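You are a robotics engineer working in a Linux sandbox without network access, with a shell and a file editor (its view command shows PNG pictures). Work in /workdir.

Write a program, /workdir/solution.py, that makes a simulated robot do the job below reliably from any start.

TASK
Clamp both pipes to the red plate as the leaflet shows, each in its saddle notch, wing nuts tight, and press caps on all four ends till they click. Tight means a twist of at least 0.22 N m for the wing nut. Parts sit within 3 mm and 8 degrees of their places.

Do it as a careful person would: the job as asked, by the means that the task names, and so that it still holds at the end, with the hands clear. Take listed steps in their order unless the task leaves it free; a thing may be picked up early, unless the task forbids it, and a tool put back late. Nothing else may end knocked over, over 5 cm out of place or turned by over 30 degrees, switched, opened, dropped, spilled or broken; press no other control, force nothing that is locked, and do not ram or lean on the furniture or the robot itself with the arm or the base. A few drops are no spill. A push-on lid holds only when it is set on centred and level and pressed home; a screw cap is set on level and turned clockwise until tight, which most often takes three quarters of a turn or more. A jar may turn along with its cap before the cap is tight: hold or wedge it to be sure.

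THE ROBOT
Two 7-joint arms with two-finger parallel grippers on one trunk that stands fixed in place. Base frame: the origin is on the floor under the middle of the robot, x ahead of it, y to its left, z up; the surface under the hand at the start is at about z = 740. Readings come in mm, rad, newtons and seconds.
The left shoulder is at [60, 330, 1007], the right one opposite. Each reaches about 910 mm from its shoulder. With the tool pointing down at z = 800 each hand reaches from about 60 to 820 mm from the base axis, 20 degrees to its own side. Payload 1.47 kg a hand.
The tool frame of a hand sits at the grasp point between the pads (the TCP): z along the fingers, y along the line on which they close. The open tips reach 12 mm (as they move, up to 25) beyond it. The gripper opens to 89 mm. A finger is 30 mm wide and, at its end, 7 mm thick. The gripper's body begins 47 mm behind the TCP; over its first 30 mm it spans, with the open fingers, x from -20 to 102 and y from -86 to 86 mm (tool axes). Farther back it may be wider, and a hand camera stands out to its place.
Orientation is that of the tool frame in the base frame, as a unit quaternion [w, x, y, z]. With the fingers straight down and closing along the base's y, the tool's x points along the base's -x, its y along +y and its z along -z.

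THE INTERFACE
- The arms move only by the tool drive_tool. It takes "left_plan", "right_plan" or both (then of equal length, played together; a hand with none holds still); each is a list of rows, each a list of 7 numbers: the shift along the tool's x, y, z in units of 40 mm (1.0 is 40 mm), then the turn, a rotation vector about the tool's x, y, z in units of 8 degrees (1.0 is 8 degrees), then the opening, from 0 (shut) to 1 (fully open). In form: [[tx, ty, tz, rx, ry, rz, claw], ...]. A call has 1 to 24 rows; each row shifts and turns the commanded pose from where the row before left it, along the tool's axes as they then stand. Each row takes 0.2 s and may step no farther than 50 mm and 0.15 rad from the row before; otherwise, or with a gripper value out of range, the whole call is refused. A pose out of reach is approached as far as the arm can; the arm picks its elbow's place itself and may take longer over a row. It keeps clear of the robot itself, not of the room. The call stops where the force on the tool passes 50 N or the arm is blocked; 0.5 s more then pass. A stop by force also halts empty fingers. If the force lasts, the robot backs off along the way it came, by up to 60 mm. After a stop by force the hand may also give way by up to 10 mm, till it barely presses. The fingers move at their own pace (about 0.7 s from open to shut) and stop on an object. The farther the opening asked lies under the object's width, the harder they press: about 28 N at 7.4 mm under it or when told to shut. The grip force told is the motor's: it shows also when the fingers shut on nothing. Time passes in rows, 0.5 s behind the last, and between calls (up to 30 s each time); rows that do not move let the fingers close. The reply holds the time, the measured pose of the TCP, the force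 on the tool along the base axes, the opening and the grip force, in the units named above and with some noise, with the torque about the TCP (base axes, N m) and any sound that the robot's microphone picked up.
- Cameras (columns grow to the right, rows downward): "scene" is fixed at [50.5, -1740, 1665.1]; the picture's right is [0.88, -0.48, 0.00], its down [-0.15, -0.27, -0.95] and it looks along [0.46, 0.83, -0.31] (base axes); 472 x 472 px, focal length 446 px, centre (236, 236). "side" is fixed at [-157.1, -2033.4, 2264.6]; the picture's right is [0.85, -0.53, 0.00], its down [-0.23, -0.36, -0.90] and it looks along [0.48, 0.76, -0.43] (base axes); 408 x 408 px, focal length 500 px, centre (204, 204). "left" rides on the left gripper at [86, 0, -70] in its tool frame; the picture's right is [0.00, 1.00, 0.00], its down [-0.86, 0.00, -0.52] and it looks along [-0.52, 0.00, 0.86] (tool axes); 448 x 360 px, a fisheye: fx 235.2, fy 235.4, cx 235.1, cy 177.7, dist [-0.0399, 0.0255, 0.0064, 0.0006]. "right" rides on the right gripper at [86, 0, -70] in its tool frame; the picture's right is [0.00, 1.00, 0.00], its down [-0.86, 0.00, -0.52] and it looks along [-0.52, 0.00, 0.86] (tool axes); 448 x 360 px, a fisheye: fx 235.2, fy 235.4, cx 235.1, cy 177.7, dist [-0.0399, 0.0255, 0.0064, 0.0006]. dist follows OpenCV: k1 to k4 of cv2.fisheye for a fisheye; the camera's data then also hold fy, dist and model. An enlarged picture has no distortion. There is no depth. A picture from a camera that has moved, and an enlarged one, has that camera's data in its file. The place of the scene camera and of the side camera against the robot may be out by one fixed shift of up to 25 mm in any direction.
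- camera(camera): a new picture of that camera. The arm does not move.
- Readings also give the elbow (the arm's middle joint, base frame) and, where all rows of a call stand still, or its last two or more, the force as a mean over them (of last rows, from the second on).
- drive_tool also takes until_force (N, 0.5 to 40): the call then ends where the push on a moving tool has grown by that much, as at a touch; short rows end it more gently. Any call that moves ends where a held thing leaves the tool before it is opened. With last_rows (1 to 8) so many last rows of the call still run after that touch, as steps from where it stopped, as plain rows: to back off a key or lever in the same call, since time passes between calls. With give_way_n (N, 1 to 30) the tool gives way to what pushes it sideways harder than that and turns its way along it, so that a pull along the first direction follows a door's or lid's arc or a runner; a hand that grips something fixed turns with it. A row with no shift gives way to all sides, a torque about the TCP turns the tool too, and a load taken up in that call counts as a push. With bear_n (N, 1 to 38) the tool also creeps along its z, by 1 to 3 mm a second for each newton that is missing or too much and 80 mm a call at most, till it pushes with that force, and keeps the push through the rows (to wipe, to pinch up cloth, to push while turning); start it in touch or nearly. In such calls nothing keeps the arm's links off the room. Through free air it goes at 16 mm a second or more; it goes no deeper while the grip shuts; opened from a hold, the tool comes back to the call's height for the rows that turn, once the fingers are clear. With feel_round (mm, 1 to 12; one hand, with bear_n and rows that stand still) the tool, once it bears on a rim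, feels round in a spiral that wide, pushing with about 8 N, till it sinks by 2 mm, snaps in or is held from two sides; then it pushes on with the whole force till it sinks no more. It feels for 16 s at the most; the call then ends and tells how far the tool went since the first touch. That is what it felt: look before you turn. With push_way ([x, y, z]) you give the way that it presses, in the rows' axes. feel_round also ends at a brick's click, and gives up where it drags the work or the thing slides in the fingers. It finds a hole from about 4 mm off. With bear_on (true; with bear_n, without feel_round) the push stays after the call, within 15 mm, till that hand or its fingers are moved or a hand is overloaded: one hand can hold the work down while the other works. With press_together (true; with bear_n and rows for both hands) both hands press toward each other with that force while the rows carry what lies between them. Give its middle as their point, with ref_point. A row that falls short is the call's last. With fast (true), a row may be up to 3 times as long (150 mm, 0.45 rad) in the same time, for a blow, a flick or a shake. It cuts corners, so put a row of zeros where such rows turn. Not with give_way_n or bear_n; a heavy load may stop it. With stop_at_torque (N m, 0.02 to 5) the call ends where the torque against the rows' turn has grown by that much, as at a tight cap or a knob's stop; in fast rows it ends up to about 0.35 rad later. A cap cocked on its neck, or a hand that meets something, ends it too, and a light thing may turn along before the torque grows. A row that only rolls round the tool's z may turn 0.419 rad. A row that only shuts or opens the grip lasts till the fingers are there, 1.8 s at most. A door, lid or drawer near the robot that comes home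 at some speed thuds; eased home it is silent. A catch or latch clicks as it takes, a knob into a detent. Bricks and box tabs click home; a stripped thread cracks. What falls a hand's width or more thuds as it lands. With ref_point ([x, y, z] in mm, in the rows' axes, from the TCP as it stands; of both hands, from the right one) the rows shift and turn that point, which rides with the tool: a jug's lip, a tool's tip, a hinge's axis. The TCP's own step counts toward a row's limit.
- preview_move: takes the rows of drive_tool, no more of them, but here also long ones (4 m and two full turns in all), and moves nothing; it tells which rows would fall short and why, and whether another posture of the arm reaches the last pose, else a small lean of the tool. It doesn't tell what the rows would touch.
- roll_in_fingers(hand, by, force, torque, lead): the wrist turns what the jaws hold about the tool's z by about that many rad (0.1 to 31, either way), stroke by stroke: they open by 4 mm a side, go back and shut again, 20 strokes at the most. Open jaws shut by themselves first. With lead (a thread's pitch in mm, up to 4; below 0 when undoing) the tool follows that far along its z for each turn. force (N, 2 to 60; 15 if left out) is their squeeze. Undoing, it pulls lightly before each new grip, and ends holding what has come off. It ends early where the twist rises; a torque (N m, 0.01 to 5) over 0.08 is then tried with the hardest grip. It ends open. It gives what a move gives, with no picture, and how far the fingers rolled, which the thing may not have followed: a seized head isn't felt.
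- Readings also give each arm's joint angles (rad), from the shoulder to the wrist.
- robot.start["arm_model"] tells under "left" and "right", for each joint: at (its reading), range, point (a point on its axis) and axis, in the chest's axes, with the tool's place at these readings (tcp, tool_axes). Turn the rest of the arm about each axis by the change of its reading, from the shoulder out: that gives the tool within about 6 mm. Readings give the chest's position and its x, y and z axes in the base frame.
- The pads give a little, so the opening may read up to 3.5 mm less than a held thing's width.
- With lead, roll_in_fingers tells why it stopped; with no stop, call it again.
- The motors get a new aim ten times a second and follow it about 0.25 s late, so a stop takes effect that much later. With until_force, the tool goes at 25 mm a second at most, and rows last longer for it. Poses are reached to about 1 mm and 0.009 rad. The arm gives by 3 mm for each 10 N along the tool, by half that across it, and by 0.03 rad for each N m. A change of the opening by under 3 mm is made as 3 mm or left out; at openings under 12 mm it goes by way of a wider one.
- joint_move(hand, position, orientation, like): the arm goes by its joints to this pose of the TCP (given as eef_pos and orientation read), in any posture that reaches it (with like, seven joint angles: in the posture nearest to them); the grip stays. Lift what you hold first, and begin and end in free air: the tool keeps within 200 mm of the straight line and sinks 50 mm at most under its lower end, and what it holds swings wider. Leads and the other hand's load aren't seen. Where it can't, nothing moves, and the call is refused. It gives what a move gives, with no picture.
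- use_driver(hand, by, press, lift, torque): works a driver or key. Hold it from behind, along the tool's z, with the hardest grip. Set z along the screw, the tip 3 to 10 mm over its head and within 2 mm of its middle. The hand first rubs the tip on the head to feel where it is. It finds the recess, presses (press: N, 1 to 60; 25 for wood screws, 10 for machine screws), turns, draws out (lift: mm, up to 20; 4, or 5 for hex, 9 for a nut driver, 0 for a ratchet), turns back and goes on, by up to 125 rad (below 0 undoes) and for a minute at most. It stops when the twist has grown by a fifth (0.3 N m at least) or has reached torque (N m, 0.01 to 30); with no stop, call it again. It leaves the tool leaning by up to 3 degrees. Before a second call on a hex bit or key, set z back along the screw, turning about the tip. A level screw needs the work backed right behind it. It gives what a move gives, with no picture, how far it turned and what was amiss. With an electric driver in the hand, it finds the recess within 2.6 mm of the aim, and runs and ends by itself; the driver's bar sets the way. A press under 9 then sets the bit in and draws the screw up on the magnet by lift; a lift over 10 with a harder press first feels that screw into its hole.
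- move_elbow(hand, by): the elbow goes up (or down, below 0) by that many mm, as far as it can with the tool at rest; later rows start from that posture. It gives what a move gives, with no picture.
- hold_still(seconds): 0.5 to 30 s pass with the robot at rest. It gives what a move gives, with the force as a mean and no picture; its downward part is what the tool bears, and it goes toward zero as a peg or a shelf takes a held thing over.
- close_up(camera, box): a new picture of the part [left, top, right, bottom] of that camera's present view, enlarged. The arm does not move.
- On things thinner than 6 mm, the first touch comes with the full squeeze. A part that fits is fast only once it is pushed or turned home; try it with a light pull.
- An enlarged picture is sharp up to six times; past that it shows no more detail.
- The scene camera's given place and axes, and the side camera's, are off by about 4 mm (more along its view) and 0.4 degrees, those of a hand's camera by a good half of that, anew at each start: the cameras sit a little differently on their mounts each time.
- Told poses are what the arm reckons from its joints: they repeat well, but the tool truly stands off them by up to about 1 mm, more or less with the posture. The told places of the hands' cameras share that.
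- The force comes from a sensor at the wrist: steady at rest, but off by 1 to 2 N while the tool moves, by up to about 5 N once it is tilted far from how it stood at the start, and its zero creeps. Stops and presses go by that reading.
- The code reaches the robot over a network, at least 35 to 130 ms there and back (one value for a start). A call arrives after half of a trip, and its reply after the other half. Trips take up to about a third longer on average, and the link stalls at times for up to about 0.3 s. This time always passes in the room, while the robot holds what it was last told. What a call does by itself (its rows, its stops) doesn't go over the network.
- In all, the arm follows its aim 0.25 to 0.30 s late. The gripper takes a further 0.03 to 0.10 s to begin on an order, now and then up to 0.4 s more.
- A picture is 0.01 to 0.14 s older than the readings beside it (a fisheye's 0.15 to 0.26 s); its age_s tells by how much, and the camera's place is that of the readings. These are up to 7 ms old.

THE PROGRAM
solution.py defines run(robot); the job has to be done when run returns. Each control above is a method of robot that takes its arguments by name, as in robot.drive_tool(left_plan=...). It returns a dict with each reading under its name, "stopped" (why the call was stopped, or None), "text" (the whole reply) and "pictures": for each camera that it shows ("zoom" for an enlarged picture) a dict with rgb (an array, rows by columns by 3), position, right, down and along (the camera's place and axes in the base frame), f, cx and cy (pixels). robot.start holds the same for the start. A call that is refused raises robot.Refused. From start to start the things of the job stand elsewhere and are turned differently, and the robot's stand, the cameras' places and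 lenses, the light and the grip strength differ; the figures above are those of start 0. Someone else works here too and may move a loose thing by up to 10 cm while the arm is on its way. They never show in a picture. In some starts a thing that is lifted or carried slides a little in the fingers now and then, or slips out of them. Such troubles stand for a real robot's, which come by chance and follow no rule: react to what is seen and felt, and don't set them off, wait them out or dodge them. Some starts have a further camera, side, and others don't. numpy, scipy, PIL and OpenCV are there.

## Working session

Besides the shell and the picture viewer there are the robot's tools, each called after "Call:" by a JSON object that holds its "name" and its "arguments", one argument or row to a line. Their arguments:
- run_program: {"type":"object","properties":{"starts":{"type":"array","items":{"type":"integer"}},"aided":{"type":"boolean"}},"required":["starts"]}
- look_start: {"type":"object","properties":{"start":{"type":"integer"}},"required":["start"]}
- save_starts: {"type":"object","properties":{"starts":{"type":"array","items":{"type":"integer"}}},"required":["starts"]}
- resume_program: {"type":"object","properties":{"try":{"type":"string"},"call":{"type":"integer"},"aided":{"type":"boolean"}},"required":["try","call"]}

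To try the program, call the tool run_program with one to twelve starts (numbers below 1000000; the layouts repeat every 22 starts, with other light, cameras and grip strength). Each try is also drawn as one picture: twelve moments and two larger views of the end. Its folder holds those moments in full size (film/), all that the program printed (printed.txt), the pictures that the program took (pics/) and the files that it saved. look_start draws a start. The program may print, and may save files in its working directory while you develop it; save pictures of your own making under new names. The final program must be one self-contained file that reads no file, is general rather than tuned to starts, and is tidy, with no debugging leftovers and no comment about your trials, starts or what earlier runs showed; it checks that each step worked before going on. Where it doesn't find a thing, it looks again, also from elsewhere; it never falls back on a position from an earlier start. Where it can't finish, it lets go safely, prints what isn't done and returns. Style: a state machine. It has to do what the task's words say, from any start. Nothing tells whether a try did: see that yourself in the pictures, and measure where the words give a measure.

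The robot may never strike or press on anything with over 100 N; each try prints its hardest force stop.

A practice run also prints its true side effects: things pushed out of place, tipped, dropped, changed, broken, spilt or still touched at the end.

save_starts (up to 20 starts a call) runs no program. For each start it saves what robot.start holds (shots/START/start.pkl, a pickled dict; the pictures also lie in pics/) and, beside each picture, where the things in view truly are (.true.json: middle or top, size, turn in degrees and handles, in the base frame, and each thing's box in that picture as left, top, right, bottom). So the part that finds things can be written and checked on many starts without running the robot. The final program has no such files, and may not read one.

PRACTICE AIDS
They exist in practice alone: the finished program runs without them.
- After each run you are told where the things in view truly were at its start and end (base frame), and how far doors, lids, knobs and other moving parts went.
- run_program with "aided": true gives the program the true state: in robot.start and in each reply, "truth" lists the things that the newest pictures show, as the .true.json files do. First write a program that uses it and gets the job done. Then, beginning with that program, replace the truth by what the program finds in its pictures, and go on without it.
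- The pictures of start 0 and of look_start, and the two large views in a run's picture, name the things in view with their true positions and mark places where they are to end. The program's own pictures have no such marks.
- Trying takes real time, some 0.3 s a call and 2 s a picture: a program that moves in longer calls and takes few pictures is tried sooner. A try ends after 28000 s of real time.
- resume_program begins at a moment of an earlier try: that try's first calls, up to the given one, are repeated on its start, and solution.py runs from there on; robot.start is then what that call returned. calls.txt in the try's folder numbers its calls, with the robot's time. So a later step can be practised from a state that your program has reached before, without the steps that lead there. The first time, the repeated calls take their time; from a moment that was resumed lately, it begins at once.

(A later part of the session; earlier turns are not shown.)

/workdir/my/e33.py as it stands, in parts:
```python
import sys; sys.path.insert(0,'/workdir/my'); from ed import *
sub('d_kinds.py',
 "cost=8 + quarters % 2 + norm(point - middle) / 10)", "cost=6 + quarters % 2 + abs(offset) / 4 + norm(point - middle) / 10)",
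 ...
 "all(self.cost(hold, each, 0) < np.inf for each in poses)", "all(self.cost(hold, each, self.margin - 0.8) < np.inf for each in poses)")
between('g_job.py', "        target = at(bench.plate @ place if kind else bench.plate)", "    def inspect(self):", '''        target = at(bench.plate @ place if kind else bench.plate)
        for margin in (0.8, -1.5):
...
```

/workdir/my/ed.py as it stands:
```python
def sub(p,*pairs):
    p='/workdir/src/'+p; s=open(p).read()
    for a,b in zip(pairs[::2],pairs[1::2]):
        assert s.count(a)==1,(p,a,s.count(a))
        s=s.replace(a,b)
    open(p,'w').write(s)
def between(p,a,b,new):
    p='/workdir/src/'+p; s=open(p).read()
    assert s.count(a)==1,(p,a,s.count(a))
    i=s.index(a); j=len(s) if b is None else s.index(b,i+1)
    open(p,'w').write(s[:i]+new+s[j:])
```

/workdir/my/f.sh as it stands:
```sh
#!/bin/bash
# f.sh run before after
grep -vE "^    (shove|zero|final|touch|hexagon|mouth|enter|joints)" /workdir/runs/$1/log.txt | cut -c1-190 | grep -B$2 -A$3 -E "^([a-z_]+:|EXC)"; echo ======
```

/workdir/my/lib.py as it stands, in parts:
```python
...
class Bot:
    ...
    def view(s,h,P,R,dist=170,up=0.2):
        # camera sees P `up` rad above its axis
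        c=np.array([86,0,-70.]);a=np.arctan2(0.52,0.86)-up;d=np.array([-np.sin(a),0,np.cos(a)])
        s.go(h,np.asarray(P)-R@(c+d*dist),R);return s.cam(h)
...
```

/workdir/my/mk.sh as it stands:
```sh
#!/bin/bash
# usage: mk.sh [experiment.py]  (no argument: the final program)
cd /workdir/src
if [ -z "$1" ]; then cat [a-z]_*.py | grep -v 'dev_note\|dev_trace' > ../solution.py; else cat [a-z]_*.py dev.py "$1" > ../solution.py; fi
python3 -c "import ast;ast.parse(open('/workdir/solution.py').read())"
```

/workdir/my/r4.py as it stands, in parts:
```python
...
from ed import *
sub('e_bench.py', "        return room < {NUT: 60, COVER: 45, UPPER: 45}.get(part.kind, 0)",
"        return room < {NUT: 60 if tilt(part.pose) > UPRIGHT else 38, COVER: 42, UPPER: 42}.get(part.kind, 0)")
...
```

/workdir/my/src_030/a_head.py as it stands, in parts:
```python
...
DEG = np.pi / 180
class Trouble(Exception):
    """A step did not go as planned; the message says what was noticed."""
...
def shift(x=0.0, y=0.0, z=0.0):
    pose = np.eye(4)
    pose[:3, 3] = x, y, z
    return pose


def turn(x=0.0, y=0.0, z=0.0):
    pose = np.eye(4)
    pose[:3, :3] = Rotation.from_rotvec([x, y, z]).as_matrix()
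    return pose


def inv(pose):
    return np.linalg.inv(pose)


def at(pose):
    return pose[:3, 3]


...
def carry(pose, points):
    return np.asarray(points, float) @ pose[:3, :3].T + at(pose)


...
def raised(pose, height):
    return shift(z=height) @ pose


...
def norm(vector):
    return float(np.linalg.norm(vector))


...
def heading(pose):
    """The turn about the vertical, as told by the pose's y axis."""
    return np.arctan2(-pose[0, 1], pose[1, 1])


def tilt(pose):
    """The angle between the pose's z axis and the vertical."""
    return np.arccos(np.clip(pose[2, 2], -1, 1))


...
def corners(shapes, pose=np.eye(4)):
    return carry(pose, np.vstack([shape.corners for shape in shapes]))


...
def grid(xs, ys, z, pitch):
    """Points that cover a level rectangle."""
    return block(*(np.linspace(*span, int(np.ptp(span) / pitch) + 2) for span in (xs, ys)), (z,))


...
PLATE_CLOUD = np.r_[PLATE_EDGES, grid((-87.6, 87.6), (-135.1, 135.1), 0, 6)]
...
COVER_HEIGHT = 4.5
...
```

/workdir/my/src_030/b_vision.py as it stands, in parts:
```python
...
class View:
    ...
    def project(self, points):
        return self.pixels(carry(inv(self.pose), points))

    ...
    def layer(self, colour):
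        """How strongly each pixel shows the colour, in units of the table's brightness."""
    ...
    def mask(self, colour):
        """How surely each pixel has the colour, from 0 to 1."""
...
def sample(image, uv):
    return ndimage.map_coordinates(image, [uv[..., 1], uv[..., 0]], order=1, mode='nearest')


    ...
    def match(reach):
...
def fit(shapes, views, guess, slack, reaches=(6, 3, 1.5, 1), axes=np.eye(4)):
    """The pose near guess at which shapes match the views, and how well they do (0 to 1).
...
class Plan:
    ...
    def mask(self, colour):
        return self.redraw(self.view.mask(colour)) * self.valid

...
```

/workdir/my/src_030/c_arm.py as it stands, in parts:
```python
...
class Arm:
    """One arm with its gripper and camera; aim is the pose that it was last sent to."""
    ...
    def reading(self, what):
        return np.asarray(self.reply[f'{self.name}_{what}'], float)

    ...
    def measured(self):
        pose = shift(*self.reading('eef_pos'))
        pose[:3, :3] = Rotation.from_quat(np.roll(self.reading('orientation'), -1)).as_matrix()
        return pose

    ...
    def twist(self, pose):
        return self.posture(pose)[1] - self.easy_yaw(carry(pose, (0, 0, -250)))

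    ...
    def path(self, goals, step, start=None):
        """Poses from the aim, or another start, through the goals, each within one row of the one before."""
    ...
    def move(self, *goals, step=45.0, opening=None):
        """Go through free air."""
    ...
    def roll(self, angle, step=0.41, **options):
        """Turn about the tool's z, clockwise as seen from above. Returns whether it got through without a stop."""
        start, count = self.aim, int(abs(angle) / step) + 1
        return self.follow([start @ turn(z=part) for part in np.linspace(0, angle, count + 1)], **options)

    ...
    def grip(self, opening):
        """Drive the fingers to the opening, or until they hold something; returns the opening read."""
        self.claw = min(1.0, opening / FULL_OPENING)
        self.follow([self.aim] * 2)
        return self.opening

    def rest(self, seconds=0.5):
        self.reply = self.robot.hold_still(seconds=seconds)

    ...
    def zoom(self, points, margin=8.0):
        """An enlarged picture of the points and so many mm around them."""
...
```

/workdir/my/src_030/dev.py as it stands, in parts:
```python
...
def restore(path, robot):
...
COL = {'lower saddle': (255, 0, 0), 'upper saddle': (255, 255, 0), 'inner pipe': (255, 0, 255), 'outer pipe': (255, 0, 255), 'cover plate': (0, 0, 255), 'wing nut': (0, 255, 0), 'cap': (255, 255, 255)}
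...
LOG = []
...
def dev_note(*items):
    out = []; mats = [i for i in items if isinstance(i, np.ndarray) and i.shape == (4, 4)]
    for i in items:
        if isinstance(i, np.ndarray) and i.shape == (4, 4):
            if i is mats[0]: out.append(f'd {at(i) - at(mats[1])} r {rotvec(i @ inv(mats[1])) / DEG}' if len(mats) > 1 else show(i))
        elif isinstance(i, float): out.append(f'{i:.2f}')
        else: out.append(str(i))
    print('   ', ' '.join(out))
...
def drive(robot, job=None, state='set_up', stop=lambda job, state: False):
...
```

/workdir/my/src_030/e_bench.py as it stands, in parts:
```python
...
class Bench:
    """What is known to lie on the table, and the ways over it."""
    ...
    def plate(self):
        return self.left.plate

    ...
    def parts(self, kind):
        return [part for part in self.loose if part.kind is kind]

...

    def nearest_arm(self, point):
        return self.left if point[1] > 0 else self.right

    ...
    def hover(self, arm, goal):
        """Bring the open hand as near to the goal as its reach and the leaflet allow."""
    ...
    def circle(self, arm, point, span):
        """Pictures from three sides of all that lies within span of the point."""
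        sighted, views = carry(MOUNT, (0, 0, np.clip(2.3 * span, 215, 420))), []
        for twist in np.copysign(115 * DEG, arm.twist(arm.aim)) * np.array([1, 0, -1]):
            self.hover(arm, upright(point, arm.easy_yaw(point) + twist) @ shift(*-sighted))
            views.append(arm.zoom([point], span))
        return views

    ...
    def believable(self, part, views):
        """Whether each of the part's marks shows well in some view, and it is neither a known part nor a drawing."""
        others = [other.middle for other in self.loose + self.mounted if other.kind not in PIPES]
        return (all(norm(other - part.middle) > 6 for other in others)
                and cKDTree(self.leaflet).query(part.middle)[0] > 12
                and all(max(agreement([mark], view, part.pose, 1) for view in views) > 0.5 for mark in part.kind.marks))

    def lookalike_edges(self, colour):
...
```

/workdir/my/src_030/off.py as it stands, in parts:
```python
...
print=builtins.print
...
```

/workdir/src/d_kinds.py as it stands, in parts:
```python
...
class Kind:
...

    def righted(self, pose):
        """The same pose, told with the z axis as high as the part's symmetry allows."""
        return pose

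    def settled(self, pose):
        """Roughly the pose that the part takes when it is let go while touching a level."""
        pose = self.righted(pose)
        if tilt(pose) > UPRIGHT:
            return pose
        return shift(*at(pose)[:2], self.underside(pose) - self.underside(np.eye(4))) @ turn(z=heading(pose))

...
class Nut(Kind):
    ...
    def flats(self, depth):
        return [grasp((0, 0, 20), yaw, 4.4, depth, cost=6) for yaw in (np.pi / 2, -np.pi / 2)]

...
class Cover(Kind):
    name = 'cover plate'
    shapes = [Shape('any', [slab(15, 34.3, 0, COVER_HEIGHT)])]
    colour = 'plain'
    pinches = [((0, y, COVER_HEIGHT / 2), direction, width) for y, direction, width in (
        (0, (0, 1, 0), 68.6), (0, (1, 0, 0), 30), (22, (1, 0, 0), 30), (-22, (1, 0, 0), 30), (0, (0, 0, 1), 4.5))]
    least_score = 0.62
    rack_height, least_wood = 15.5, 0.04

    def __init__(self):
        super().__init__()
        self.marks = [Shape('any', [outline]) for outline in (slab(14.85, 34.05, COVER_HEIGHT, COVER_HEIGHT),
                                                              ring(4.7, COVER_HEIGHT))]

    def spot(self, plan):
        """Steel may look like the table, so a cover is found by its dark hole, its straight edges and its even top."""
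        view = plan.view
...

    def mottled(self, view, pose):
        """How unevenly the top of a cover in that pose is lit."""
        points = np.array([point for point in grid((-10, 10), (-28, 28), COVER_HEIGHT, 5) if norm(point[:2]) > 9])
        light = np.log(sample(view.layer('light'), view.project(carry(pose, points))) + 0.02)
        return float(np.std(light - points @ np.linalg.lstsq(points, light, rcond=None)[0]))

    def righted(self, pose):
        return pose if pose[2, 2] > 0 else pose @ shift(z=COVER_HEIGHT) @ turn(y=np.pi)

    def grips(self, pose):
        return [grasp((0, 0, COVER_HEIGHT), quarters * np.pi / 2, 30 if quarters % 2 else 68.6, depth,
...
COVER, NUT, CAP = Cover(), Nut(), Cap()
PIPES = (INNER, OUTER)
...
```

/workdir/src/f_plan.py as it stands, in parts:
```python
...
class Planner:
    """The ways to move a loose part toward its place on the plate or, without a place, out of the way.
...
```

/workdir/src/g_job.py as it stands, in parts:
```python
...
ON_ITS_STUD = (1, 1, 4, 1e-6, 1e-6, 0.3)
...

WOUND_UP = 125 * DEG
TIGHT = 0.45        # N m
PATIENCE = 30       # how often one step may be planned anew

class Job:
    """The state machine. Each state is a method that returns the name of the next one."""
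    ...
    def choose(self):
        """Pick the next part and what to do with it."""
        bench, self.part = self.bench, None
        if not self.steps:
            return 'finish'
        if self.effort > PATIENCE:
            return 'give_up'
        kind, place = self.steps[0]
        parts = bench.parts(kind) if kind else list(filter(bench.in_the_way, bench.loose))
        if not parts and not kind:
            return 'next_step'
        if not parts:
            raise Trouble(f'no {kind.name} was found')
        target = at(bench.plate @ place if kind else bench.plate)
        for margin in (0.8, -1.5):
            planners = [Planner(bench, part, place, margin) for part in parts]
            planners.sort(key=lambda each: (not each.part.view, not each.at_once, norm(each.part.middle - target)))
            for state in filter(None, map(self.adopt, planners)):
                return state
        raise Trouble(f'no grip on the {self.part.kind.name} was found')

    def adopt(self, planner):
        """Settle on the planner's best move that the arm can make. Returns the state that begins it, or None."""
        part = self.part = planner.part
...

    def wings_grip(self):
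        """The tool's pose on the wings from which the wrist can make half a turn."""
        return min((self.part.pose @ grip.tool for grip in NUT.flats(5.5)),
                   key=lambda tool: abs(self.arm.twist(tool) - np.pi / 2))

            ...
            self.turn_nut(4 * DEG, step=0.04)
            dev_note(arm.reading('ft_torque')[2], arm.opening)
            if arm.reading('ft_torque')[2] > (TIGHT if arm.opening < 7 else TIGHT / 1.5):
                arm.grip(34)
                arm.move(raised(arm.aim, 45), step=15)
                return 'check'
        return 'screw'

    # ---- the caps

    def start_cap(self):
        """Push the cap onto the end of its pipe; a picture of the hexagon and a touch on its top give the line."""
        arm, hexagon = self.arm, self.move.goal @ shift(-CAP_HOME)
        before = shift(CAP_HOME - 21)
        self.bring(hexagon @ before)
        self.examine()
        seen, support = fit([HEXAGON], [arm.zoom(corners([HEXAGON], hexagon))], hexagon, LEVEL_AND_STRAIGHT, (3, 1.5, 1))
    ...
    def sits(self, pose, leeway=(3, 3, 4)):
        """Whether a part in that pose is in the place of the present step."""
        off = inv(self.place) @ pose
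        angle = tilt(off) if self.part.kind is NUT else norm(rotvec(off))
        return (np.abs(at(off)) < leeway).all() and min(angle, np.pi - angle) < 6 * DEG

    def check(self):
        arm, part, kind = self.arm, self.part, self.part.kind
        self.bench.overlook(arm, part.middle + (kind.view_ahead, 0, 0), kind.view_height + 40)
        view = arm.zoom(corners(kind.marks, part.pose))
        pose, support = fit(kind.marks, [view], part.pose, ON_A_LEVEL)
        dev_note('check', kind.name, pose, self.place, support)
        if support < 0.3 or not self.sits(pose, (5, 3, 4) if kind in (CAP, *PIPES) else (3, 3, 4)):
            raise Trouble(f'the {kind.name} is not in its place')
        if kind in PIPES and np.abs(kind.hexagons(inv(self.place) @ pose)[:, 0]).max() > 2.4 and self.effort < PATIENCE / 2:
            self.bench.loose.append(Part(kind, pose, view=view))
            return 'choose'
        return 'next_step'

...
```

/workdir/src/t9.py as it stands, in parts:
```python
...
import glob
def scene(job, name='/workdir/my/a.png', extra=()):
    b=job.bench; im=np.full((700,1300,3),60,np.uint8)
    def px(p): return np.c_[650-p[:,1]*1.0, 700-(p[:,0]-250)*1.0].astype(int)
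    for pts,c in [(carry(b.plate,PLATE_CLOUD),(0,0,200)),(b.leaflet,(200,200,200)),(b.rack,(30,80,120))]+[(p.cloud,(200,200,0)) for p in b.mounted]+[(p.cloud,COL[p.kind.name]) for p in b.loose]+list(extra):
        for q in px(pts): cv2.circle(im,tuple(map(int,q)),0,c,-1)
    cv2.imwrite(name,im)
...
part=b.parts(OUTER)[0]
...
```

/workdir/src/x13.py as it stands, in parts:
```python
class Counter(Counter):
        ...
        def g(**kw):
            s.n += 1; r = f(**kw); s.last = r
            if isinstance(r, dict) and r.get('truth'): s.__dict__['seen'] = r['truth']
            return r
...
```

```bash
cd /workdir; rm -rf my/src_039; cp -r src my/src_039; python3 - <<'EOF'
import sys; sys.path.insert(0,'/workdir/my')
from ed import *
between('g_job.py', "    def wings_grip(self):", "    # ---- the caps", '''    def wings_grip(self, twist):
        """The tool's pose on the wings with the wrist's twist nearest to the one given."""
        return min((self.part.pose @ grip.tool for grip in NUT.flats(5.5)),
                   key=lambda tool: abs(self.arm.twist(tool) - twist))

    def reach_nut(self):
        """Go back to a nut that sits on its stud."""
        self.part.pose, self.strokes = NUT.settled(self.part.pose), 0
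        self.bench.hover(self.arm, raised(self.wings_grip(SWUNG_BACK), 20))
        return 'screw'

    def grip_wings(self, twist):
        """Let go of the nut, measure it, swing back and grip its wings. Returns its height over the cover plate."""
        arm, nut = self.arm, self.part
        arm.grip(50)
        guess = shift(*at(self.place)[:2], at(nut.pose)[2]) @ turn(z=heading(nut.pose))
        nut.pose, support = fit(NUT.marks, [arm.zoom(corners(NUT.marks, guess))], guess, ON_ITS_STUD)
        self.strokes += 1
        if self.strokes < 3 or at(nut.pose)[2] - at(self.place)[2] < 1.2: dev_note('stroke', self.strokes, at(nut.pose)[2] - at(self.place)[2], support, nut.pose, guess)
        if support < 0.4 or self.strokes > 30:
            raise Trouble('the wing nut does not run down its stud')
        tool = self.wings_grip(twist)
        arm.roll(arm.twist(arm.aim) - arm.twist(tool))
        arm.move(tool)
        arm.grip(0)
        return at(nut.pose)[2] - at(self.place)[2]

    def turn_nut(self, angle, **options):
        """Turn it clockwise by the angle, or as far as the wrist goes. Returns whether there was no stop."""
        arm, start = self.arm, self.arm.aim
        free = arm.roll(np.clip(angle, arm.twist(start) - MOST_TWIST, arm.twist(start) + MOST_TWIST), **options)
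        if 'bear_n' in options:
            arm.aim = arm.measured()
        self.part.pose = arm.aim @ inv(start) @ self.part.pose
        return free

    def screw(self):
        """Half a turn; the first ones bear down on the nut, and the last ones are slow."""
        height = self.grip_wings(SWUNG_BACK)
        bearing_down = {'bear_n': 4} if height > 7.9 else {}
        if self.turn_nut(np.pi, step=0.41 if height > 2.2 else 0.14, stop_at_torque=0.3, **bearing_down):
            return 'screw'
        if height > 2.5:
            raise Trouble(f'the wing nut binds {height:.0f} mm above the cover plate')
        return 'tighten'

    def tighten(self):
        """With a fresh grip, turn on in small steps until the twist is well over what is asked."""
        arm, before = self.arm, 0.0
        self.grip_wings(SWUNG_BACK / 2)
        for _ in range(15):
            self.turn_nut(4 * DEG, step=0.04)
            torque = arm.reading('ft_torque')[2]
            dev_note(torque, arm.opening)
            if torque > TIGHT and before < TIGHT / 2 + 0.05 and self.effort < PATIENCE - 8:
                return 'loosen'
            if torque > (TIGHT if arm.opening < 7 else TIGHT / 1.5):
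                arm.grip(34)
                arm.move(raised(arm.aim, 45), step=15)
                return 'check'
            before = torque
        return 'screw'

    def loosen(self):
        """A nut that stops dead before the twist has built up does not clamp yet: run it up and down again."""
        self.effort, self.strokes = self.effort + 8, 0
        for _ in range(5):
            self.grip_wings(-SWUNG_BACK)
            self.turn_nut(-np.pi, step=0.2)
        return 'screw'

''')
sub('g_job.py', '''WOUND_UP = 125 * DEG
TIGHT = 0.45        # N m
''', '''WOUND_UP, SWUNG_BACK, MOST_TWIST = 125 * DEG, 70 * DEG, 160 * DEG       # twists of the wrist
TIGHT = 0.5         # N m
''',
'''        target = at(bench.plate @ place if kind else bench.plate)
        for margin in (0.8, -1.5):
            planners = [Planner(bench, part, place, margin) for part in parts]
            planners.sort(key=lambda each: (not each.part.view, not each.at_once, norm(each.part.middle - target)))
            for state in filter(None, map(self.adopt, planners)):
                return state
        raise Trouble(f'no grip on the {self.part.kind.name} was found')
''', '''        target = at(bench.plate @ place if kind else bench.plate)
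        for margin in (0.8, -1.5):
            planners = [Planner(bench, part, place, margin) for part in parts]
            planners.sort(key=lambda each: (not each.part.view, not each.at_once, norm(each.part.middle - target)))
            clearers = (Planner(bench, part, None, margin) for part in bench.neighbours(parts))
            for state in filter(None, map(self.adopt, itertools.chain(planners, clearers))):
                return state
        self.part = parts[0]
        raise Trouble(f'no grip on the {self.part.kind.name} was found')
''',
'''        """Pick the next part and what to do with it."""''', '''        """Pick the next part and what to do with it; where it is hemmed in, its neighbours are moved first."""''',
'''        if support < 0.3 or not self.sits(pose, (5, 3, 4) if kind in (CAP, *PIPES) else (3, 3, 4)):
''', '''        leeway = (5, 3, 4) if kind in (CAP, *PIPES) else (3, 3, 4)
        if support < 0.3 or not self.sits(pose, leeway) or not kind.right_colour(view, pose):
''')
sub('e_bench.py', '''    def nearest_arm(self, point):''', '''    def neighbours(self, parts):
        """The small loose parts that lie close to any of the parts, nearest first."""
        tree = cKDTree(np.vstack([part.cloud for part in parts]))
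        room = {other: tree.query(other.cloud)[0].min() for other in self.loose
                if other not in parts and other.kind not in PIPES}
        return sorted((other for other in room if room[other] < 30), key=room.get)

    def nearest_arm(self, point):''',
'''                and cKDTree(self.leaflet).query(part.middle)[0] > 12
''', '''                and cKDTree(self.leaflet).query(part.middle)[0] > 12
                and any(part.kind.right_colour(view, part.pose) for view in views)
''')
sub('d_kinds.py', '''    def righted(self, pose):
        """The same pose''', '''    def right_colour(self, view, pose):
        """Whether a part in that pose shows its own colour; as a rule its outline tells that already."""
        return True

    def righted(self, pose):
        """The same pose''',
'''    def mottled(self, view, pose):
        """How unevenly the top of a cover in that pose is lit."""
        points = np.array([point for point in grid((-10, 10), (-28, 28), COVER_HEIGHT, 5) if norm(point[:2]) > 9])
        light = np.log(sample(view.layer('light'), view.project(carry(pose, points))) + 0.02)
        return float(np.std(light - points @ np.linalg.lstsq(points, light, rcond=None)[0]))
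''', '''    def mottled(self, view, pose):
        """How unevenly the top of a cover in that pose is lit."""
        light = np.log(sample(view.layer('light'), view.project(carry(pose, self.face))) + 0.02)
        return float(np.std(light - self.face @ np.linalg.lstsq(self.face, light, rcond=None)[0]))

    def right_colour(self, view, pose):
        """A saddle has the same outline, but is green."""
        dev_note('green', float(sample(view.mask('green'), view.project(carry(pose, self.face))).mean()))
        return sample(view.mask('green'), view.project(carry(pose, self.face))).mean() < 0.6
''',
'''    least_score = 0.62
    rack_height, least_wood = 15.5, 0.04
''', '''    face = np.array([point for point in grid((-10, 10), (-28, 28), COVER_HEIGHT, 5) if norm(point[:2]) > 9])
    least_score = 0.62
    rack_height, least_wood = 15.5, 0.04
''')
EOF
bash my/mk.sh x5.py; cat src/off.py src/t9.py; ls runs/032_start23/*.pkl runs/032_start85/*.pkl | xargs -n1 basename | tr '\n' ' '; bash my/f.sh 032_start23 6 3
```

```text
import glob,json,sys,os
sys.path.insert(0,'/workdir/my')
from mont import mont
for f in sorted(glob.glob('/workdir/src/[a-z]_*.py'))+['/workdir/src/dev.py']: exec(compile(open(f).read(),f,'exec'))
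print=builtins.print
def load(path):
    c=json.load(open(path[:-4]+'.json'));c={k:(np.array(v) if isinstance(v,list) else v) for k,v in c.items()}
    c['rgb']=cv2.imread(path)[:,:,::-1].copy();return c
class Fake:
    opening=88.9;mount=MOUNT;grey=np.full(3,110,np.float32);plate=None
    def __init__(s,**k): s.__dict__.update(k)
    @property
    def table(s): return at(s.plate)[2]-PLATE_HEIGHT
exec(open('off.py').read())
import glob
def scene(job, name='/workdir/my/a.png', extra=()):
    b=job.bench; im=np.full((700,1300,3),60,np.uint8)
    def px(p): return np.c_[650-p[:,1]*1.0, 700-(p[:,0]-250)*1.0].astype(int)
    for pts,c in [(carry(b.plate,PLATE_CLOUD),(0,0,200)),(b.leaflet,(200,200,200)),(b.rack,(30,80,120))]+[(p.cloud,(200,200,0)) for p in b.mounted]+[(p.cloud,COL[p.kind.name]) for p in b.loose]+list(extra):
        for q in px(pts): cv2.circle(im,tuple(map(int,q)),0,c,-1)
    cv2.imwrite(name,im)
print(sorted(glob.glob('/workdir/runs/032_start23/*.pkl'))[-8:])
job,st=restore('/workdir/runs/032_start23/job0236.pkl',None)
job,st=restore(sorted(glob.glob('/workdir/runs/032_start23/*.pkl'))[-2],None); b=job.bench; print(st)
scene(job)
part=b.parts(OUTER)[0]
for m in (0.8,-1.5):
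    P=Planner(b,part,job.steps[0].place,m); print(show(part.pose),P.overhung(part.pose),[(h.arm.name,at(h.grip.tool).round(),round(h.cost,1)) for h in P.holds(part.pose,OUTER.grips(part.pose))])
job0078.pkl job0083.pkl job0087.pkl job0094.pkl job0096.pkl job0100.pkl job0117.pkl job0120.pkl job0130.pkl job0137.pkl job0154.pkl job0158.pkl job0176.pkl job0182.pkl job0199.pkl job0205.pkl job0219.pkl job0230.pkl job0232.pkl job0236.pkl job0241.pkl job0284.pkl job0290.pkl job0296.pkl job0298.pkl job0302.pkl job0078.pkl job0082.pkl job0091.pkl job0095.pkl job0109.pkl job0113.pkl job0133.pkl job0136.pkl job0153.pkl job0157.pkl job0175.pkl job0182.pkl job0198.pkl job0204.pkl job0229.pkl job0233.pkl job0250.pkl job0254.pkl job0272.pkl job0276.pkl job0285.pkl job0290.pkl job0303.pkl job0307.pkl job0324.pkl job0337.pkl job0434.pkl job0441.pkl job0548.pkl job0552.pkl job0596.pkl job0601.pkl job0642.pkl job0647.pkl job0688.pkl job0693.pkl job0732.pkl job0739.pkl     plate touch -0.15
[51 t14] survey 
    counts [1, 1, 2, 2, 2, 4, 2]
    inspect wing nut True 0.91 0.58
[84 t16] take wing nut [451. -29. 748.] tilt 92 [('l', 38, 14, 1.5)] > set_down [402. -41. 744.] tilt 27
    again wing nut d [ 0.01 -0.    0.09] r [-0.    0.   -0.01] 0.00 0.92
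take: the wing nut no longer lies as it was seen
[87 t18] recover 
[94 t18] search 
    inspect wing nut True 0.94 0.60
--
    check inner pipe d [-0.53 -0.45  0.19] r [ 0.   -0.   -0.05] 0.99
    inspect outer pipe True 0.93
[206 t41] take outer pipe [464. 283. 751.] tilt 1 [('l', 16, 14, 0.0), ('r', 16, 14, 6.2)] > lay_pipe [440. -51. 783.] tilt 0
    again outer pipe d [ 0.37 -0.2   0.42] r [-0.   -0.    0.13] 0.69 0.95
    short [-3.15 -0.35 -0.5 ] 0.45 [ 0.1 -0.2 -0.2] [ 0.64  0.91  0.35  1.24 -0.3   1.06  1.06]
[218 t43] lay_pipe 
lay_pipe: the left arm was stopped: stopped in row 9 (right hand): the held thing left the tool; the commanded pose is now the measured one
[219 t43] recover 
[230 t43] search 
    inspect outer pipe True 0.90
choose: no grip on the outer pipe was found
[236 t44] recover 
[241 t44] search 
    seek 6 0.54 0.54 0.35
    seek 6 0.61 0.61 0.48
    fits 0.36 0.27 0.38 0.29
[258 t56] survey 
    counts [0, 1, 0, 2, 2, 4, 2]
    inspect outer pipe True 0.93
choose: no grip on the outer pipe was found
[290 t57] recover 
[296 t57] search 
    inspect outer pipe True 0.93
choose: no grip on the outer pipe was found
STOP 302 recover steps left 11 skipped 0
======
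```

```bash
cd /workdir/src; cat > t9.py <<'EOF'
exec(open('off.py').read())
import glob, time
def scene(job, name='/workdir/my/a.png', extra=()):
    b=job.bench; im=np.full((700,1300,3),60,np.uint8)
    def px(p): return np.c_[650-p[:,1]*1.0, 700-(p[:,0]-250)*1.0].astype(int)
    for pts,c in [(carry(b.plate,PLATE_CLOUD),(0,0,200)),(b.leaflet,(200,200,200)),(b.rack,(30,80,120))]+[(p.cloud,(200,200,0)) for p in b.mounted]+[(p.cloud,COL[p.kind.name]) for p in b.loose]+list(extra):
        for q in px(pts): cv2.circle(im,tuple(map(int,q)),0,c,-1)
    cv2.imwrite(name,im)
class FakeRobot:
    def preview_move(s, **k): return 'ok'
def play(job, n=6):
    b = job.bench; job.effort = 0
    for a in b.arms: a.parked = False
    extra = []
    for k in range(n):
        t0 = time.time()
        try: st = job.choose()
        except Trouble as e: print('TROUBLE', e, round(time.time() - t0)); break
        p = job.part
        print(st, p.kind.name, at(p.pose).round(), 'tilt', round(tilt(p.pose) / DEG), job.move and (job.move.state, at(job.move.goal).round(), [(h.arm.name, round(h.cost, 1)) for h in job.move.holds]), round(time.time() - t0), 's')
        if st == 'inspect':
            v = object.__new__(View); v.arm = job.arm; p.view = v
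        elif job.move.state in ('set_down', 'slide', 'drag'):
            p.pose = p.kind.settled(job.move.goal); p.view = None; extra.append((p.cloud, (0, 255, 255)))
        else: break
    return extra
if __name__ == '__main__' and len(sys.argv) > 1:
    job,st=restore(sys.argv[1],FakeRobot()); print(st)
    before = [(p.cloud, COL[p.kind.name]) for p in job.bench.loose]
    extra = play(job, 10)
    scene(job, extra=before + extra)
EOF
python3 t9.py ../runs/032_start23/job0302.pkl
```

```text
recover
inspect upper saddle [438. 123. 740.] tilt 0 ('set_down', array([367.,  96., 740.]), [('left', 3.0)]) 4 s
take upper saddle [438. 123. 740.] tilt 0 ('set_down', array([367.,  96., 740.]), [('left', 0.0)]) 3 s
take outer pipe [457. 198. 751.] tilt 1 ('slide', array([457., 240., 751.]), [('left', 0.0)]) 3 s
inspect outer pipe [457. 240. 751.] tilt 0 ('lay_pipe', array([440., -51., 783.]), [('left', 3.0), ('right', 5.0)]) 0 s
take outer pipe [457. 240. 751.] tilt 0 ('lay_pipe', array([440., -51., 783.]), [('left', 0.0), ('right', 5.0)]) 0 s
```

Call:
{"name": "run_program", "arguments": {
  "starts": [200,201,202,203,204,205,206,207,208,209,23,85]
}}

```text
start 200: the program ran to its end; ended at 1151 s after 743 calls; force stops 0; side effects: none; picture: runs/040_start200/film.png
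truly, at the start (base frame, mm): 
truly, at the end (base frame, mm): clamp half middle [510.0, -185.0, 777.0], turned 89.0 degrees; clamp half middle [510.0, -15.0, 777.0], turned 90.0 degrees; short pipe middle [504.0, -100.0, 784.0], turned -91.0 degrees; long pipe middle [524.0, -100.0, 784.0], turned -90.0 degrees; clamp half middle [510.0, -185.0, 791.0], turned -90.0 degrees; clamp half middle [510.0, -15.0, 791.0], turned 89.0 degrees; cover plate middle [510.0, -186.0, 800.0], turned -90.0 degrees; cover plate middle [510.0, -15.0, 800.0], turned -90.0 degrees; wing nut middle [510.0, -185.0, 812.0], turned 2.0 degrees; wing nut middle [510.0, -15.0, 812.0], turned 113.0 degrees; pipe cap middle [420.0, 5.0, 784.0], turned -90.0 degrees; pipe cap middle [421.0, -34.0, 783.0], turned -91.0 degrees; pipe cap middle [420.0, -164.0, 783.0], turned -91.0 degrees; pipe cap middle [420.0, -205.0, 784.0], turned -90.0 degrees; parts board middle [393.0, -343.0, 748.0], turned -107.0 degrees; leaflet middle [859.0, 6.0, 873.0], turned -84.0 degrees
take: the upper saddle no longer lies as it was seen
STOP 743 end steps left 0 skipped 0

start 201: the program ran to its end; ended at 1069 s after 705 calls; force stops 0; side effects: none; picture: runs/040_start201/film.png
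truly, at the start (base frame, mm): 
truly, at the end (base frame, mm): clamp half middle [511.0, -84.0, 777.0], turned 90.0 degrees; clamp half middle [510.0, 86.0, 777.0], turned -90.0 degrees; short pipe middle [504.0, 1.0, 784.0], turned -90.0 degrees; long pipe middle [524.0, 1.0, 784.0], turned -90.0 degrees; clamp half middle [511.0, -84.0, 791.0], turned 90.0 degrees; clamp half middle [510.0, 86.0, 791.0], turned 90.0 degrees; cover plate middle [510.0, 86.0, 800.0], turned -90.0 degrees; cover plate middle [510.0, -84.0, 800.0], turned 90.0 degrees; wing nut middle [510.0, 85.0, 812.0], turned 117.0 degrees; wing nut middle [510.0, -85.0, 812.0], turned -175.0 degrees; pipe cap middle [420.0, 105.0, 784.0], turned -90.0 degrees; pipe cap middle [421.0, 66.0, 783.0], turned -90.0 degrees; pipe cap middle [420.0, -64.0, 783.0], turned -90.0 degrees; pipe cap middle [421.0, -105.0, 784.0], turned -90.0 degrees; parts board middle [414.0, -337.0, 748.0], turned -73.0 degrees; leaflet middle [854.0, 91.0, 873.0], turned -90.0 degrees
STOP 705 end steps left 0 skipped 0

start 202: the program ran to its end; ended at 1165 s after 770 calls; force stops 0; side effects: none; picture: runs/040_start202/film.png
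truly, at the start (base frame, mm): 
truly, at the end (base frame, mm): clamp half middle [611.0, -134.0, 777.0], turned 90.0 degrees; clamp half middle [611.0, 36.0, 777.0], turned -90.0 degrees; short pipe middle [604.0, -49.0, 784.0], turned -90.0 degrees; long pipe middle [624.0, -49.0, 784.0], turned -90.0 degrees; clamp half middle [611.0, -134.0, 791.0], turned -90.0 degrees; clamp half middle [611.0, 36.0, 791.0], turned 90.0 degrees; cover plate middle [609.0, 35.0, 800.0], turned -90.0 degrees; cover plate middle [610.0, -134.0, 800.0], turned -90.0 degrees; wing nut middle [610.0, -135.0, 812.0], turned 177.0 degrees; wing nut middle [610.0, 35.0, 812.0], turned 122.0 degrees; pipe cap middle [520.0, 55.0, 784.0], turned -90.0 degrees; pipe cap middle [520.0, 16.0, 783.0], turned -90.0 degrees; pipe cap middle [520.0, -114.0, 783.0], turned -90.0 degrees; pipe cap middle [521.0, -155.0, 784.0], turned -90.0 degrees; parts board middle [506.0, -339.0, 748.0], turned -94.0 degrees; leaflet middle [959.0, -163.0, 873.0], turned -87.0 degrees
take: the wing nut no longer lies as it was seen
STOP 770 end steps left 0 skipped 0

start 203: the program ran to its end; ended at 1131 s after 707 calls; force stops 0; side effects: none; picture: runs/040_start203/film.png
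truly, at the start (base frame, mm): 
truly, at the end (base frame, mm): clamp half middle [560.0, -35.0, 777.0], turned -90.0 degrees; clamp half middle [560.0, 135.0, 777.0], turned 90.0 degrees; short pipe middle [554.0, 50.0, 784.0], turned -90.0 degrees; long pipe middle [574.0, 50.0, 784.0], turned -90.0 degrees; clamp half middle [561.0, -35.0, 791.0], turned -90.0 degrees; clamp half middle [561.0, 135.0, 791.0], turned 90.0 degrees; cover plate middle [561.0, 135.0, 800.0], turned 90.0 degrees; cover plate middle [561.0, -35.0, 800.0], turned -90.0 degrees; wing nut middle [560.0, 135.0, 812.0], turned 130.0 degrees; wing nut middle [560.0, -35.0, 812.0], turned 125.0 degrees; pipe cap middle [471.0, 156.0, 784.0], turned -90.0 degrees; pipe cap middle [471.0, 115.0, 783.0], turned -90.0 degrees; pipe cap middle [470.0, -15.0, 783.0], turned -90.0 degrees; pipe cap middle [470.0, -54.0, 784.0], turned -90.0 degrees; parts board middle [458.0, -262.0, 748.0], turned -101.0 degrees; leaflet middle [866.0, 66.0, 873.0], turned -89.0 degrees
STOP 707 end steps left 0 skipped 0

start 204: the program ran to its end; ended at 1161 s after 728 calls; force stops 0; side effects: none; picture: runs/040_start204/film.png
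truly, at the start (base frame, mm): 
truly, at the end (base frame, mm): clamp half middle [560.0, -65.0, 777.0], turned 89.0 degrees; clamp half middle [560.0, -235.0, 777.0], turned -91.0 degrees; short pipe middle [554.0, -149.0, 784.0], turned -91.0 degrees; long pipe middle [574.0, -150.0, 784.0], turned -91.0 degrees; clamp half middle [559.0, -235.0, 791.0], turned -91.0 degrees; clamp half middle [561.0, -65.0, 791.0], turned -91.0 degrees; cover plate middle [561.0, -65.0, 800.0], turned 89.0 degrees; cover plate middle [561.0, -235.0, 800.0], turned 90.0 degrees; wing nut middle [560.0, -235.0, 812.0], turned 167.0 degrees; wing nut middle [560.0, -65.0, 812.0], turned 176.0 degrees; pipe cap middle [472.0, -43.0, 784.0], turned -91.0 degrees; pipe cap middle [471.0, -83.0, 783.0], turned -91.0 degrees; pipe cap middle [469.0, -213.0, 783.0], turned -91.0 degrees; pipe cap middle [469.0, -253.0, 784.0], turned -91.0 degrees; parts board middle [435.0, -447.0, 748.0], turned -85.0 degrees; leaflet middle [901.0, -225.0, 873.0], turned -96.0 degrees
take: the lower saddle no longer lies as it was seen
STOP 728 end steps left 0 skipped 0

start 205: the program ran to its end; ended at 1084 s after 723 calls; force stops 0; side effects: none; picture: runs/040_start205/film.png
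truly, at the start (base frame, mm): 
truly, at the end (base frame, mm): clamp half middle [561.0, 35.0, 777.0], turned 90.0 degrees; clamp half middle [561.0, -135.0, 777.0], turned 90.0 degrees; short pipe middle [554.0, -50.0, 784.0], turned -90.0 degrees; long pipe middle [574.0, -50.0, 784.0], turned -90.0 degrees; clamp half middle [561.0, -135.0, 791.0], turned -90.0 degrees; clamp half middle [560.0, 35.0, 791.0], turned 90.0 degrees; cover plate middle [561.0, 35.0, 800.0], turned 90.0 degrees; cover plate middle [561.0, -135.0, 800.0], turned 90.0 degrees; wing nut middle [560.0, 35.0, 812.0], turned 121.0 degrees; wing nut middle [560.0, -135.0, 812.0], turned 178.0 degrees; pipe cap middle [471.0, 55.0, 784.0], turned -90.0 degrees; pipe cap middle [471.0, 16.0, 783.0], turned -90.0 degrees; pipe cap middle [470.0, -114.0, 783.0], turned -90.0 degrees; pipe cap middle [470.0, -155.0, 784.0], turned -90.0 degrees; parts board middle [467.0, -266.0, 748.0], turned -96.0 degrees; leaflet middle [875.0, -109.0, 873.0], turned -87.0 degrees
STOP 723 end steps left 0 skipped 0

start 206: the program ran to its end; ended at 1066 s after 701 calls; force stops 0; side effects: none; picture: runs/040_start206/film.png
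truly, at the start (base frame, mm): 
truly, at the end (base frame, mm): clamp half middle [511.0, -135.0, 777.0], turned 91.0 degrees; clamp half middle [510.0, 35.0, 777.0], turned -90.0 degrees; short pipe middle [504.0, -50.0, 784.0], turned -90.0 degrees; long pipe middle [524.0, -50.0, 784.0], turned -90.0 degrees; clamp half middle [511.0, -135.0, 791.0], turned 90.0 degrees; clamp half middle [511.0, 35.0, 791.0], turned -90.0 degrees; cover plate middle [510.0, 35.0, 800.0], turned -90.0 degrees; cover plate middle [510.0, -135.0, 800.0], turned -90.0 degrees; wing nut middle [510.0, 35.0, 812.0], turned 121.0 degrees; wing nut middle [510.0, -135.0, 812.0], turned 174.0 degrees; pipe cap middle [420.0, 54.0, 784.0], turned -90.0 degrees; pipe cap middle [420.0, 14.0, 783.0], turned -90.0 degrees; pipe cap middle [421.0, -116.0, 783.0], turned -90.0 degrees; pipe cap middle [421.0, -156.0, 784.0], turned -90.0 degrees; parts board middle [396.0, -330.0, 748.0], turned -98.0 degrees; leaflet middle [866.0, -69.0, 873.0], turned -94.0 degrees
STOP 701 end steps left 0 skipped 0

start 207: the program ran to its end; ended at 1150 s after 723 calls; force stops 0; side effects: none; picture: runs/040_start207/film.png
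truly, at the start (base frame, mm): 
truly, at the end (base frame, mm): clamp half middle [560.0, -35.0, 777.0], turned 90.0 degrees; clamp half middle [559.0, 135.0, 777.0], turned 90.0 degrees; short pipe middle [554.0, 50.0, 784.0], turned -90.0 degrees; long pipe middle [574.0, 50.0, 784.0], turned -90.0 degrees; clamp half middle [560.0, -35.0, 791.0], turned 90.0 degrees; clamp half middle [560.0, 135.0, 791.0], turned -90.0 degrees; cover plate middle [561.0, 135.0, 800.0], turned 90.0 degrees; cover plate middle [560.0, -35.0, 800.0], turned 90.0 degrees; wing nut middle [560.0, -35.0, 812.0], turned -171.0 degrees; wing nut middle [560.0, 135.0, 812.0], turned 127.0 degrees; pipe cap middle [471.0, 156.0, 784.0], turned -90.0 degrees; pipe cap middle [470.0, 115.0, 783.0], turned -90.0 degrees; pipe cap middle [471.0, -15.0, 783.0], turned -90.0 degrees; pipe cap middle [470.0, -54.0, 784.0], turned -90.0 degrees; parts board middle [452.0, -228.0, 748.0], turned -80.0 degrees; leaflet middle [916.0, 165.0, 873.0], turned -85.0 degrees
STOP 723 end steps left 0 skipped 0

start 208: the program ran to its end; ended at 1195 s after 772 calls; force stops 0; side effects: none; picture: runs/040_start208/film.png
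truly, at the start (base frame, mm): 
truly, at the end (base frame, mm): clamp half middle [561.0, 35.0, 777.0], turned 90.0 degrees; clamp half middle [561.0, -135.0, 777.0], turned 90.0 degrees; short pipe middle [554.0, -50.0, 784.0], turned -90.0 degrees; long pipe middle [574.0, -50.0, 784.0], turned -90.0 degrees; clamp half middle [561.0, -135.0, 791.0], turned 90.0 degrees; clamp half middle [560.0, 35.0, 791.0], turned 90.0 degrees; cover plate middle [559.0, 35.0, 800.0], turned -90.0 degrees; cover plate middle [561.0, -135.0, 800.0], turned -90.0 degrees; wing nut middle [560.0, -135.0, 812.0], turned -178.0 degrees; wing nut middle [560.0, 35.0, 812.0], turned -59.0 degrees; pipe cap middle [471.0, 55.0, 784.0], turned -90.0 degrees; pipe cap middle [470.0, 15.0, 783.0], turned -90.0 degrees; pipe cap middle [470.0, -115.0, 783.0], turned -90.0 degrees; pipe cap middle [471.0, -155.0, 784.0], turned -90.0 degrees; parts board middle [432.0, -366.0, 748.0], turned -91.0 degrees; leaflet middle [923.0, -80.0, 873.0], turned -90.0 degrees
take: the lower saddle no longer lies as it was seen
STOP 772 end steps left 0 skipped 0

start 209: the program ran to its end; ended at 1130 s after 734 calls; force stops 0; side effects: none; picture: runs/040_start209/film.png
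truly, at the start (base frame, mm): 
truly, at the end (base frame, mm): clamp half middle [510.0, -85.0, 777.0], turned -90.0 degrees; clamp half middle [511.0, 85.0, 777.0], turned 90.0 degrees; short pipe middle [504.0, 0.0, 784.0], turned -90.0 degrees; long pipe middle [524.0, 0.0, 784.0], turned -90.0 degrees; clamp half middle [511.0, -85.0, 791.0], turned 90.0 degrees; clamp half middle [510.0, 85.0, 791.0], turned 90.0 degrees; cover plate middle [510.0, 85.0, 800.0], turned 90.0 degrees; cover plate middle [510.0, -85.0, 800.0], turned -90.0 degrees; wing nut middle [510.0, 85.0, 812.0], turned 123.0 degrees; wing nut middle [510.0, -85.0, 812.0], turned -178.0 degrees; pipe cap middle [420.0, 105.0, 784.0], turned -90.0 degrees; pipe cap middle [420.0, 65.0, 783.0], turned -90.0 degrees; pipe cap middle [421.0, -65.0, 783.0], turned -90.0 degrees; pipe cap middle [421.0, -105.0, 784.0], turned -90.0 degrees; parts board middle [405.0, -260.0, 748.0], turned -88.0 degrees; leaflet middle [833.0, 27.0, 873.0], turned -79.0 degrees
slip_on: the left arm was stopped: stopped in row 7 (left hand): the held thing left the tool; the commanded p
STOP 734 end steps left 0 skipped 0

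start 23: the program ran to its end; ended at 1173 s after 749 calls; force stops 0; side effects: none; picture: runs/040_start23/film.png
truly, at the start (base frame, mm): 
truly, at the end (base frame, mm): clamp half middle [511.0, -136.0, 777.0], turned -90.0 degrees; clamp half middle [511.0, 34.0, 777.0], turned 90.0 degrees; short pipe middle [504.0, -51.0, 784.0], turned -90.0 degrees; long pipe middle [524.0, -51.0, 784.0], turned -90.0 degrees; clamp half middle [511.0, -136.0, 791.0], turned -90.0 degrees; clamp half middle [511.0, 34.0, 791.0], turned 90.0 degrees; cover plate middle [510.0, 34.0, 800.0], turned 90.0 degrees; cover plate middle [511.0, -136.0, 800.0], turned 90.0 degrees; wing nut middle [510.0, -135.0, 812.0], turned 90.0 degrees; wing nut middle [510.0, 35.0, 812.0], turned -154.0 degrees; pipe cap middle [421.0, 55.0, 784.0], turned -90.0 degrees; pipe cap middle [420.0, 14.0, 783.0], turned -90.0 degrees; pipe cap middle [421.0, -116.0, 783.0], turned -90.0 degrees; pipe cap middle [420.0, -155.0, 784.0], turned -90.0 degrees; parts board middle [506.0, -382.0, 748.0], turned -67.0 degrees; leaflet middle [786.0, 50.0, 873.0], turned -90.0 degrees
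lay_pipe: the left arm was stopped: stopped in row 5 (right hand): the held thing left the tool; the commanded
STOP 749 end steps left 0 skipped 0

start 85: the program ran to its end; ended at 1147 s after 751 calls; force stops 0; side effects: none; picture: runs/040_start85/film.png
truly, at the start (base frame, mm): 
truly, at the end (base frame, mm): clamp half middle [511.0, 85.0, 777.0], turned 90.0 degrees; clamp half middle [510.0, -85.0, 777.0], turned -90.0 degrees; short pipe middle [504.0, 0.0, 784.0], turned -90.0 degrees; long pipe middle [524.0, 0.0, 784.0], turned -90.0 degrees; clamp half middle [510.0, -85.0, 791.0], turned 90.0 degrees; clamp half middle [511.0, 85.0, 791.0], turned 90.0 degrees; cover plate middle [510.0, 85.0, 800.0], turned 90.0 degrees; cover plate middle [511.0, -86.0, 800.0], turned 90.0 degrees; wing nut middle [510.0, -85.0, 812.0], turned -87.0 degrees; wing nut middle [510.0, 85.0, 812.0], turned 124.0 degrees; pipe cap middle [421.0, 105.0, 784.0], turned -90.0 degrees; pipe cap middle [421.0, 65.0, 783.0], turned -90.0 degrees; pipe cap middle [420.0, -65.0, 783.0], turned -90.0 degrees; pipe cap middle [420.0, -105.0, 784.0], turned -90.0 degrees; parts board middle [362.0, -300.0, 748.0], turned -88.0 degrees; leaflet middle [807.0, -72.0, 873.0], turned -94.0 degrees
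start_nut: the right arm was stopped: stopped in row 9 (right hand): the held thing left the tool; the command
STOP 751 end steps left 0 skipped 0
```

```bash
cd /workdir; cat > my/tw.py <<'EOF'
import re,glob,sys
for d in sorted(sum([glob.glob(f'/workdir/runs/{r}_start*') for r in sys.argv[1:]],[])):
    L=open(d+'/log.txt').read().split('\n'); out=[]; g=[]
    for l in L:
        if re.match(r"\[.*\] (tighten|loosen)",l): out.append([l.split()[-1][0].upper()])
        m=re.match(r"    (-?0\.\d+) (\d+\.\d+)$",l)
        if m and out: out[-1].append(m[1][1:] if m[1][0]=='0' else m[1]); w=m[2]
        m=re.match(r"    green (\S+)",l)
        if m: g.append(m[1])
    print(d[-8:], ' | '.join(' '.join(o) for o in out), ' green', *g)
EOF
python3 my/tw.py 040; grep -h "cpu\|Not done" runs/040_*/log.txt
```

```text
start200 T .31 .35 .40 .41 .47 .50 .57 | T .27 .28 .32 .38 .40 .53  green 0.00 0.00
start201 T .30 .31 .35 .40 .45 .47 .65 | T .26 .28 .41 .24 .40 .49 .52  green 0.00 0.00
start202 T .27 .37 .44 .41 .50 .58 | T .24 .30 .34 .39 .43 .47 .58  green 0.00 0.00
start203 T .32 .33 .44 .42 .48 .60 | T .27 .28 .34 .44 .43 .54  green 0.00 0.00
start204 T .22 .34 .38 .44 .47 .50 .60 | T .20 .35 .43 .45 .44 .49 .52  green 0.00 0.00
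start205 T .31 .37 .37 .44 .44 .57 | T .25 .37 .34 .40 .41 .50 .55  green 0.00 0.00
start206 T .31 .39 .37 .40 .53 | T .23 .29 .32 .41 .47 .55  green 0.00 0.00
start207 T .30 .35 .39 .41 .44 .48 .59 | T .26 .29 .30 .44 .43 .50 .59  green 0.00 0.00
start208 T .35 .32 .37 .47 .49 .51 | T .25 .29 .37 .41 .47 .53  green 0.00 0.00
start209 T .33 .37 .36 .45 .45 .55 | T .25 .31 .33 .43 .41 .49 .42 .58  green 0.00 0.00
_start23 T .31 .33 .40 .47 .41 .60 | T .26 .33 .36 .41 .49 .50 .60  green 0.00 0.00
_start85 T .30 .30 .42 .47 .45 .51 | T .24 .27 .29 .44 .49 .41 .47 .57  green 0.00 0.00
```

```bash
cd /workdir; cat > src/x14.py <<'EOF'
JOB, RNG, DONE = [None], [None], set()
_travel = Bench.travel
_follow = Arm.follow
ARMED = [False]
def travel(self, arm, goal, load=None, opening=None):
    job = JOB[0]
    if load is not None and len(job.steps) not in DONE:
        DONE.add(len(job.steps)); ARMED[0] = RNG[0].random() < P_DROP[job.part.kind.name]
    try: return _travel(self, arm, goal, load, opening)
    finally: ARMED[0] = False
def follow(self, poses, **o):
    if not ARMED[0]: return _follow(self, poses, **o)
    ARMED[0] = False
    k = int(RNG[0].integers(2, max(3, len(poses) - 1)))
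    if not _follow(self, poses[:k + 1], **o): return False
    arm = self.partner if self.partner and RNG[0].random() < 0.5 else self
    claw, partner, self.partner = arm.claw, self.partner, None
    print('DROP', JOB[0].part.kind.name, arm.name, 'at', at(arm.aim).round(), f'{k}/{len(poses)}')
    arm.grip(arm.opening + 8); arm.rest(); arm.claw = claw; arm.follow([arm.aim] * 3); self.partner = partner
    self.reply = dict(self.reply, stopped='forced drop')
    return False
Bench.travel, Arm.follow = travel, follow
P_DROP = {'lower saddle': 0.25, 'upper saddle': 0.3, 'inner pipe': 0.35, 'outer pipe': 0.35, 'cover plate': 0.3, 'wing nut': 0.3, 'cap': 0.15}
def summary():
    open('log.txt', 'w').write('\n'.join(LOG) + '\n')
    builtins.print(' | '.join(l[:22] for l in LOG if l[:4] in ('DROP', 'EXC ', 'Not ')), LOG[-1][:100])
@guarded
def run(robot):
    RNG[0] = np.random.default_rng(int(robot.start['pictures']['left']['rgb'].sum()) + SALT)
    JOB[0] = job = Job(robot)
    drive(robot, job, stop=lambda job, state: job.troubles >= 7)
SALT = 0
EOF
bash my/mk.sh x14.py
```

```text
(no output)
```

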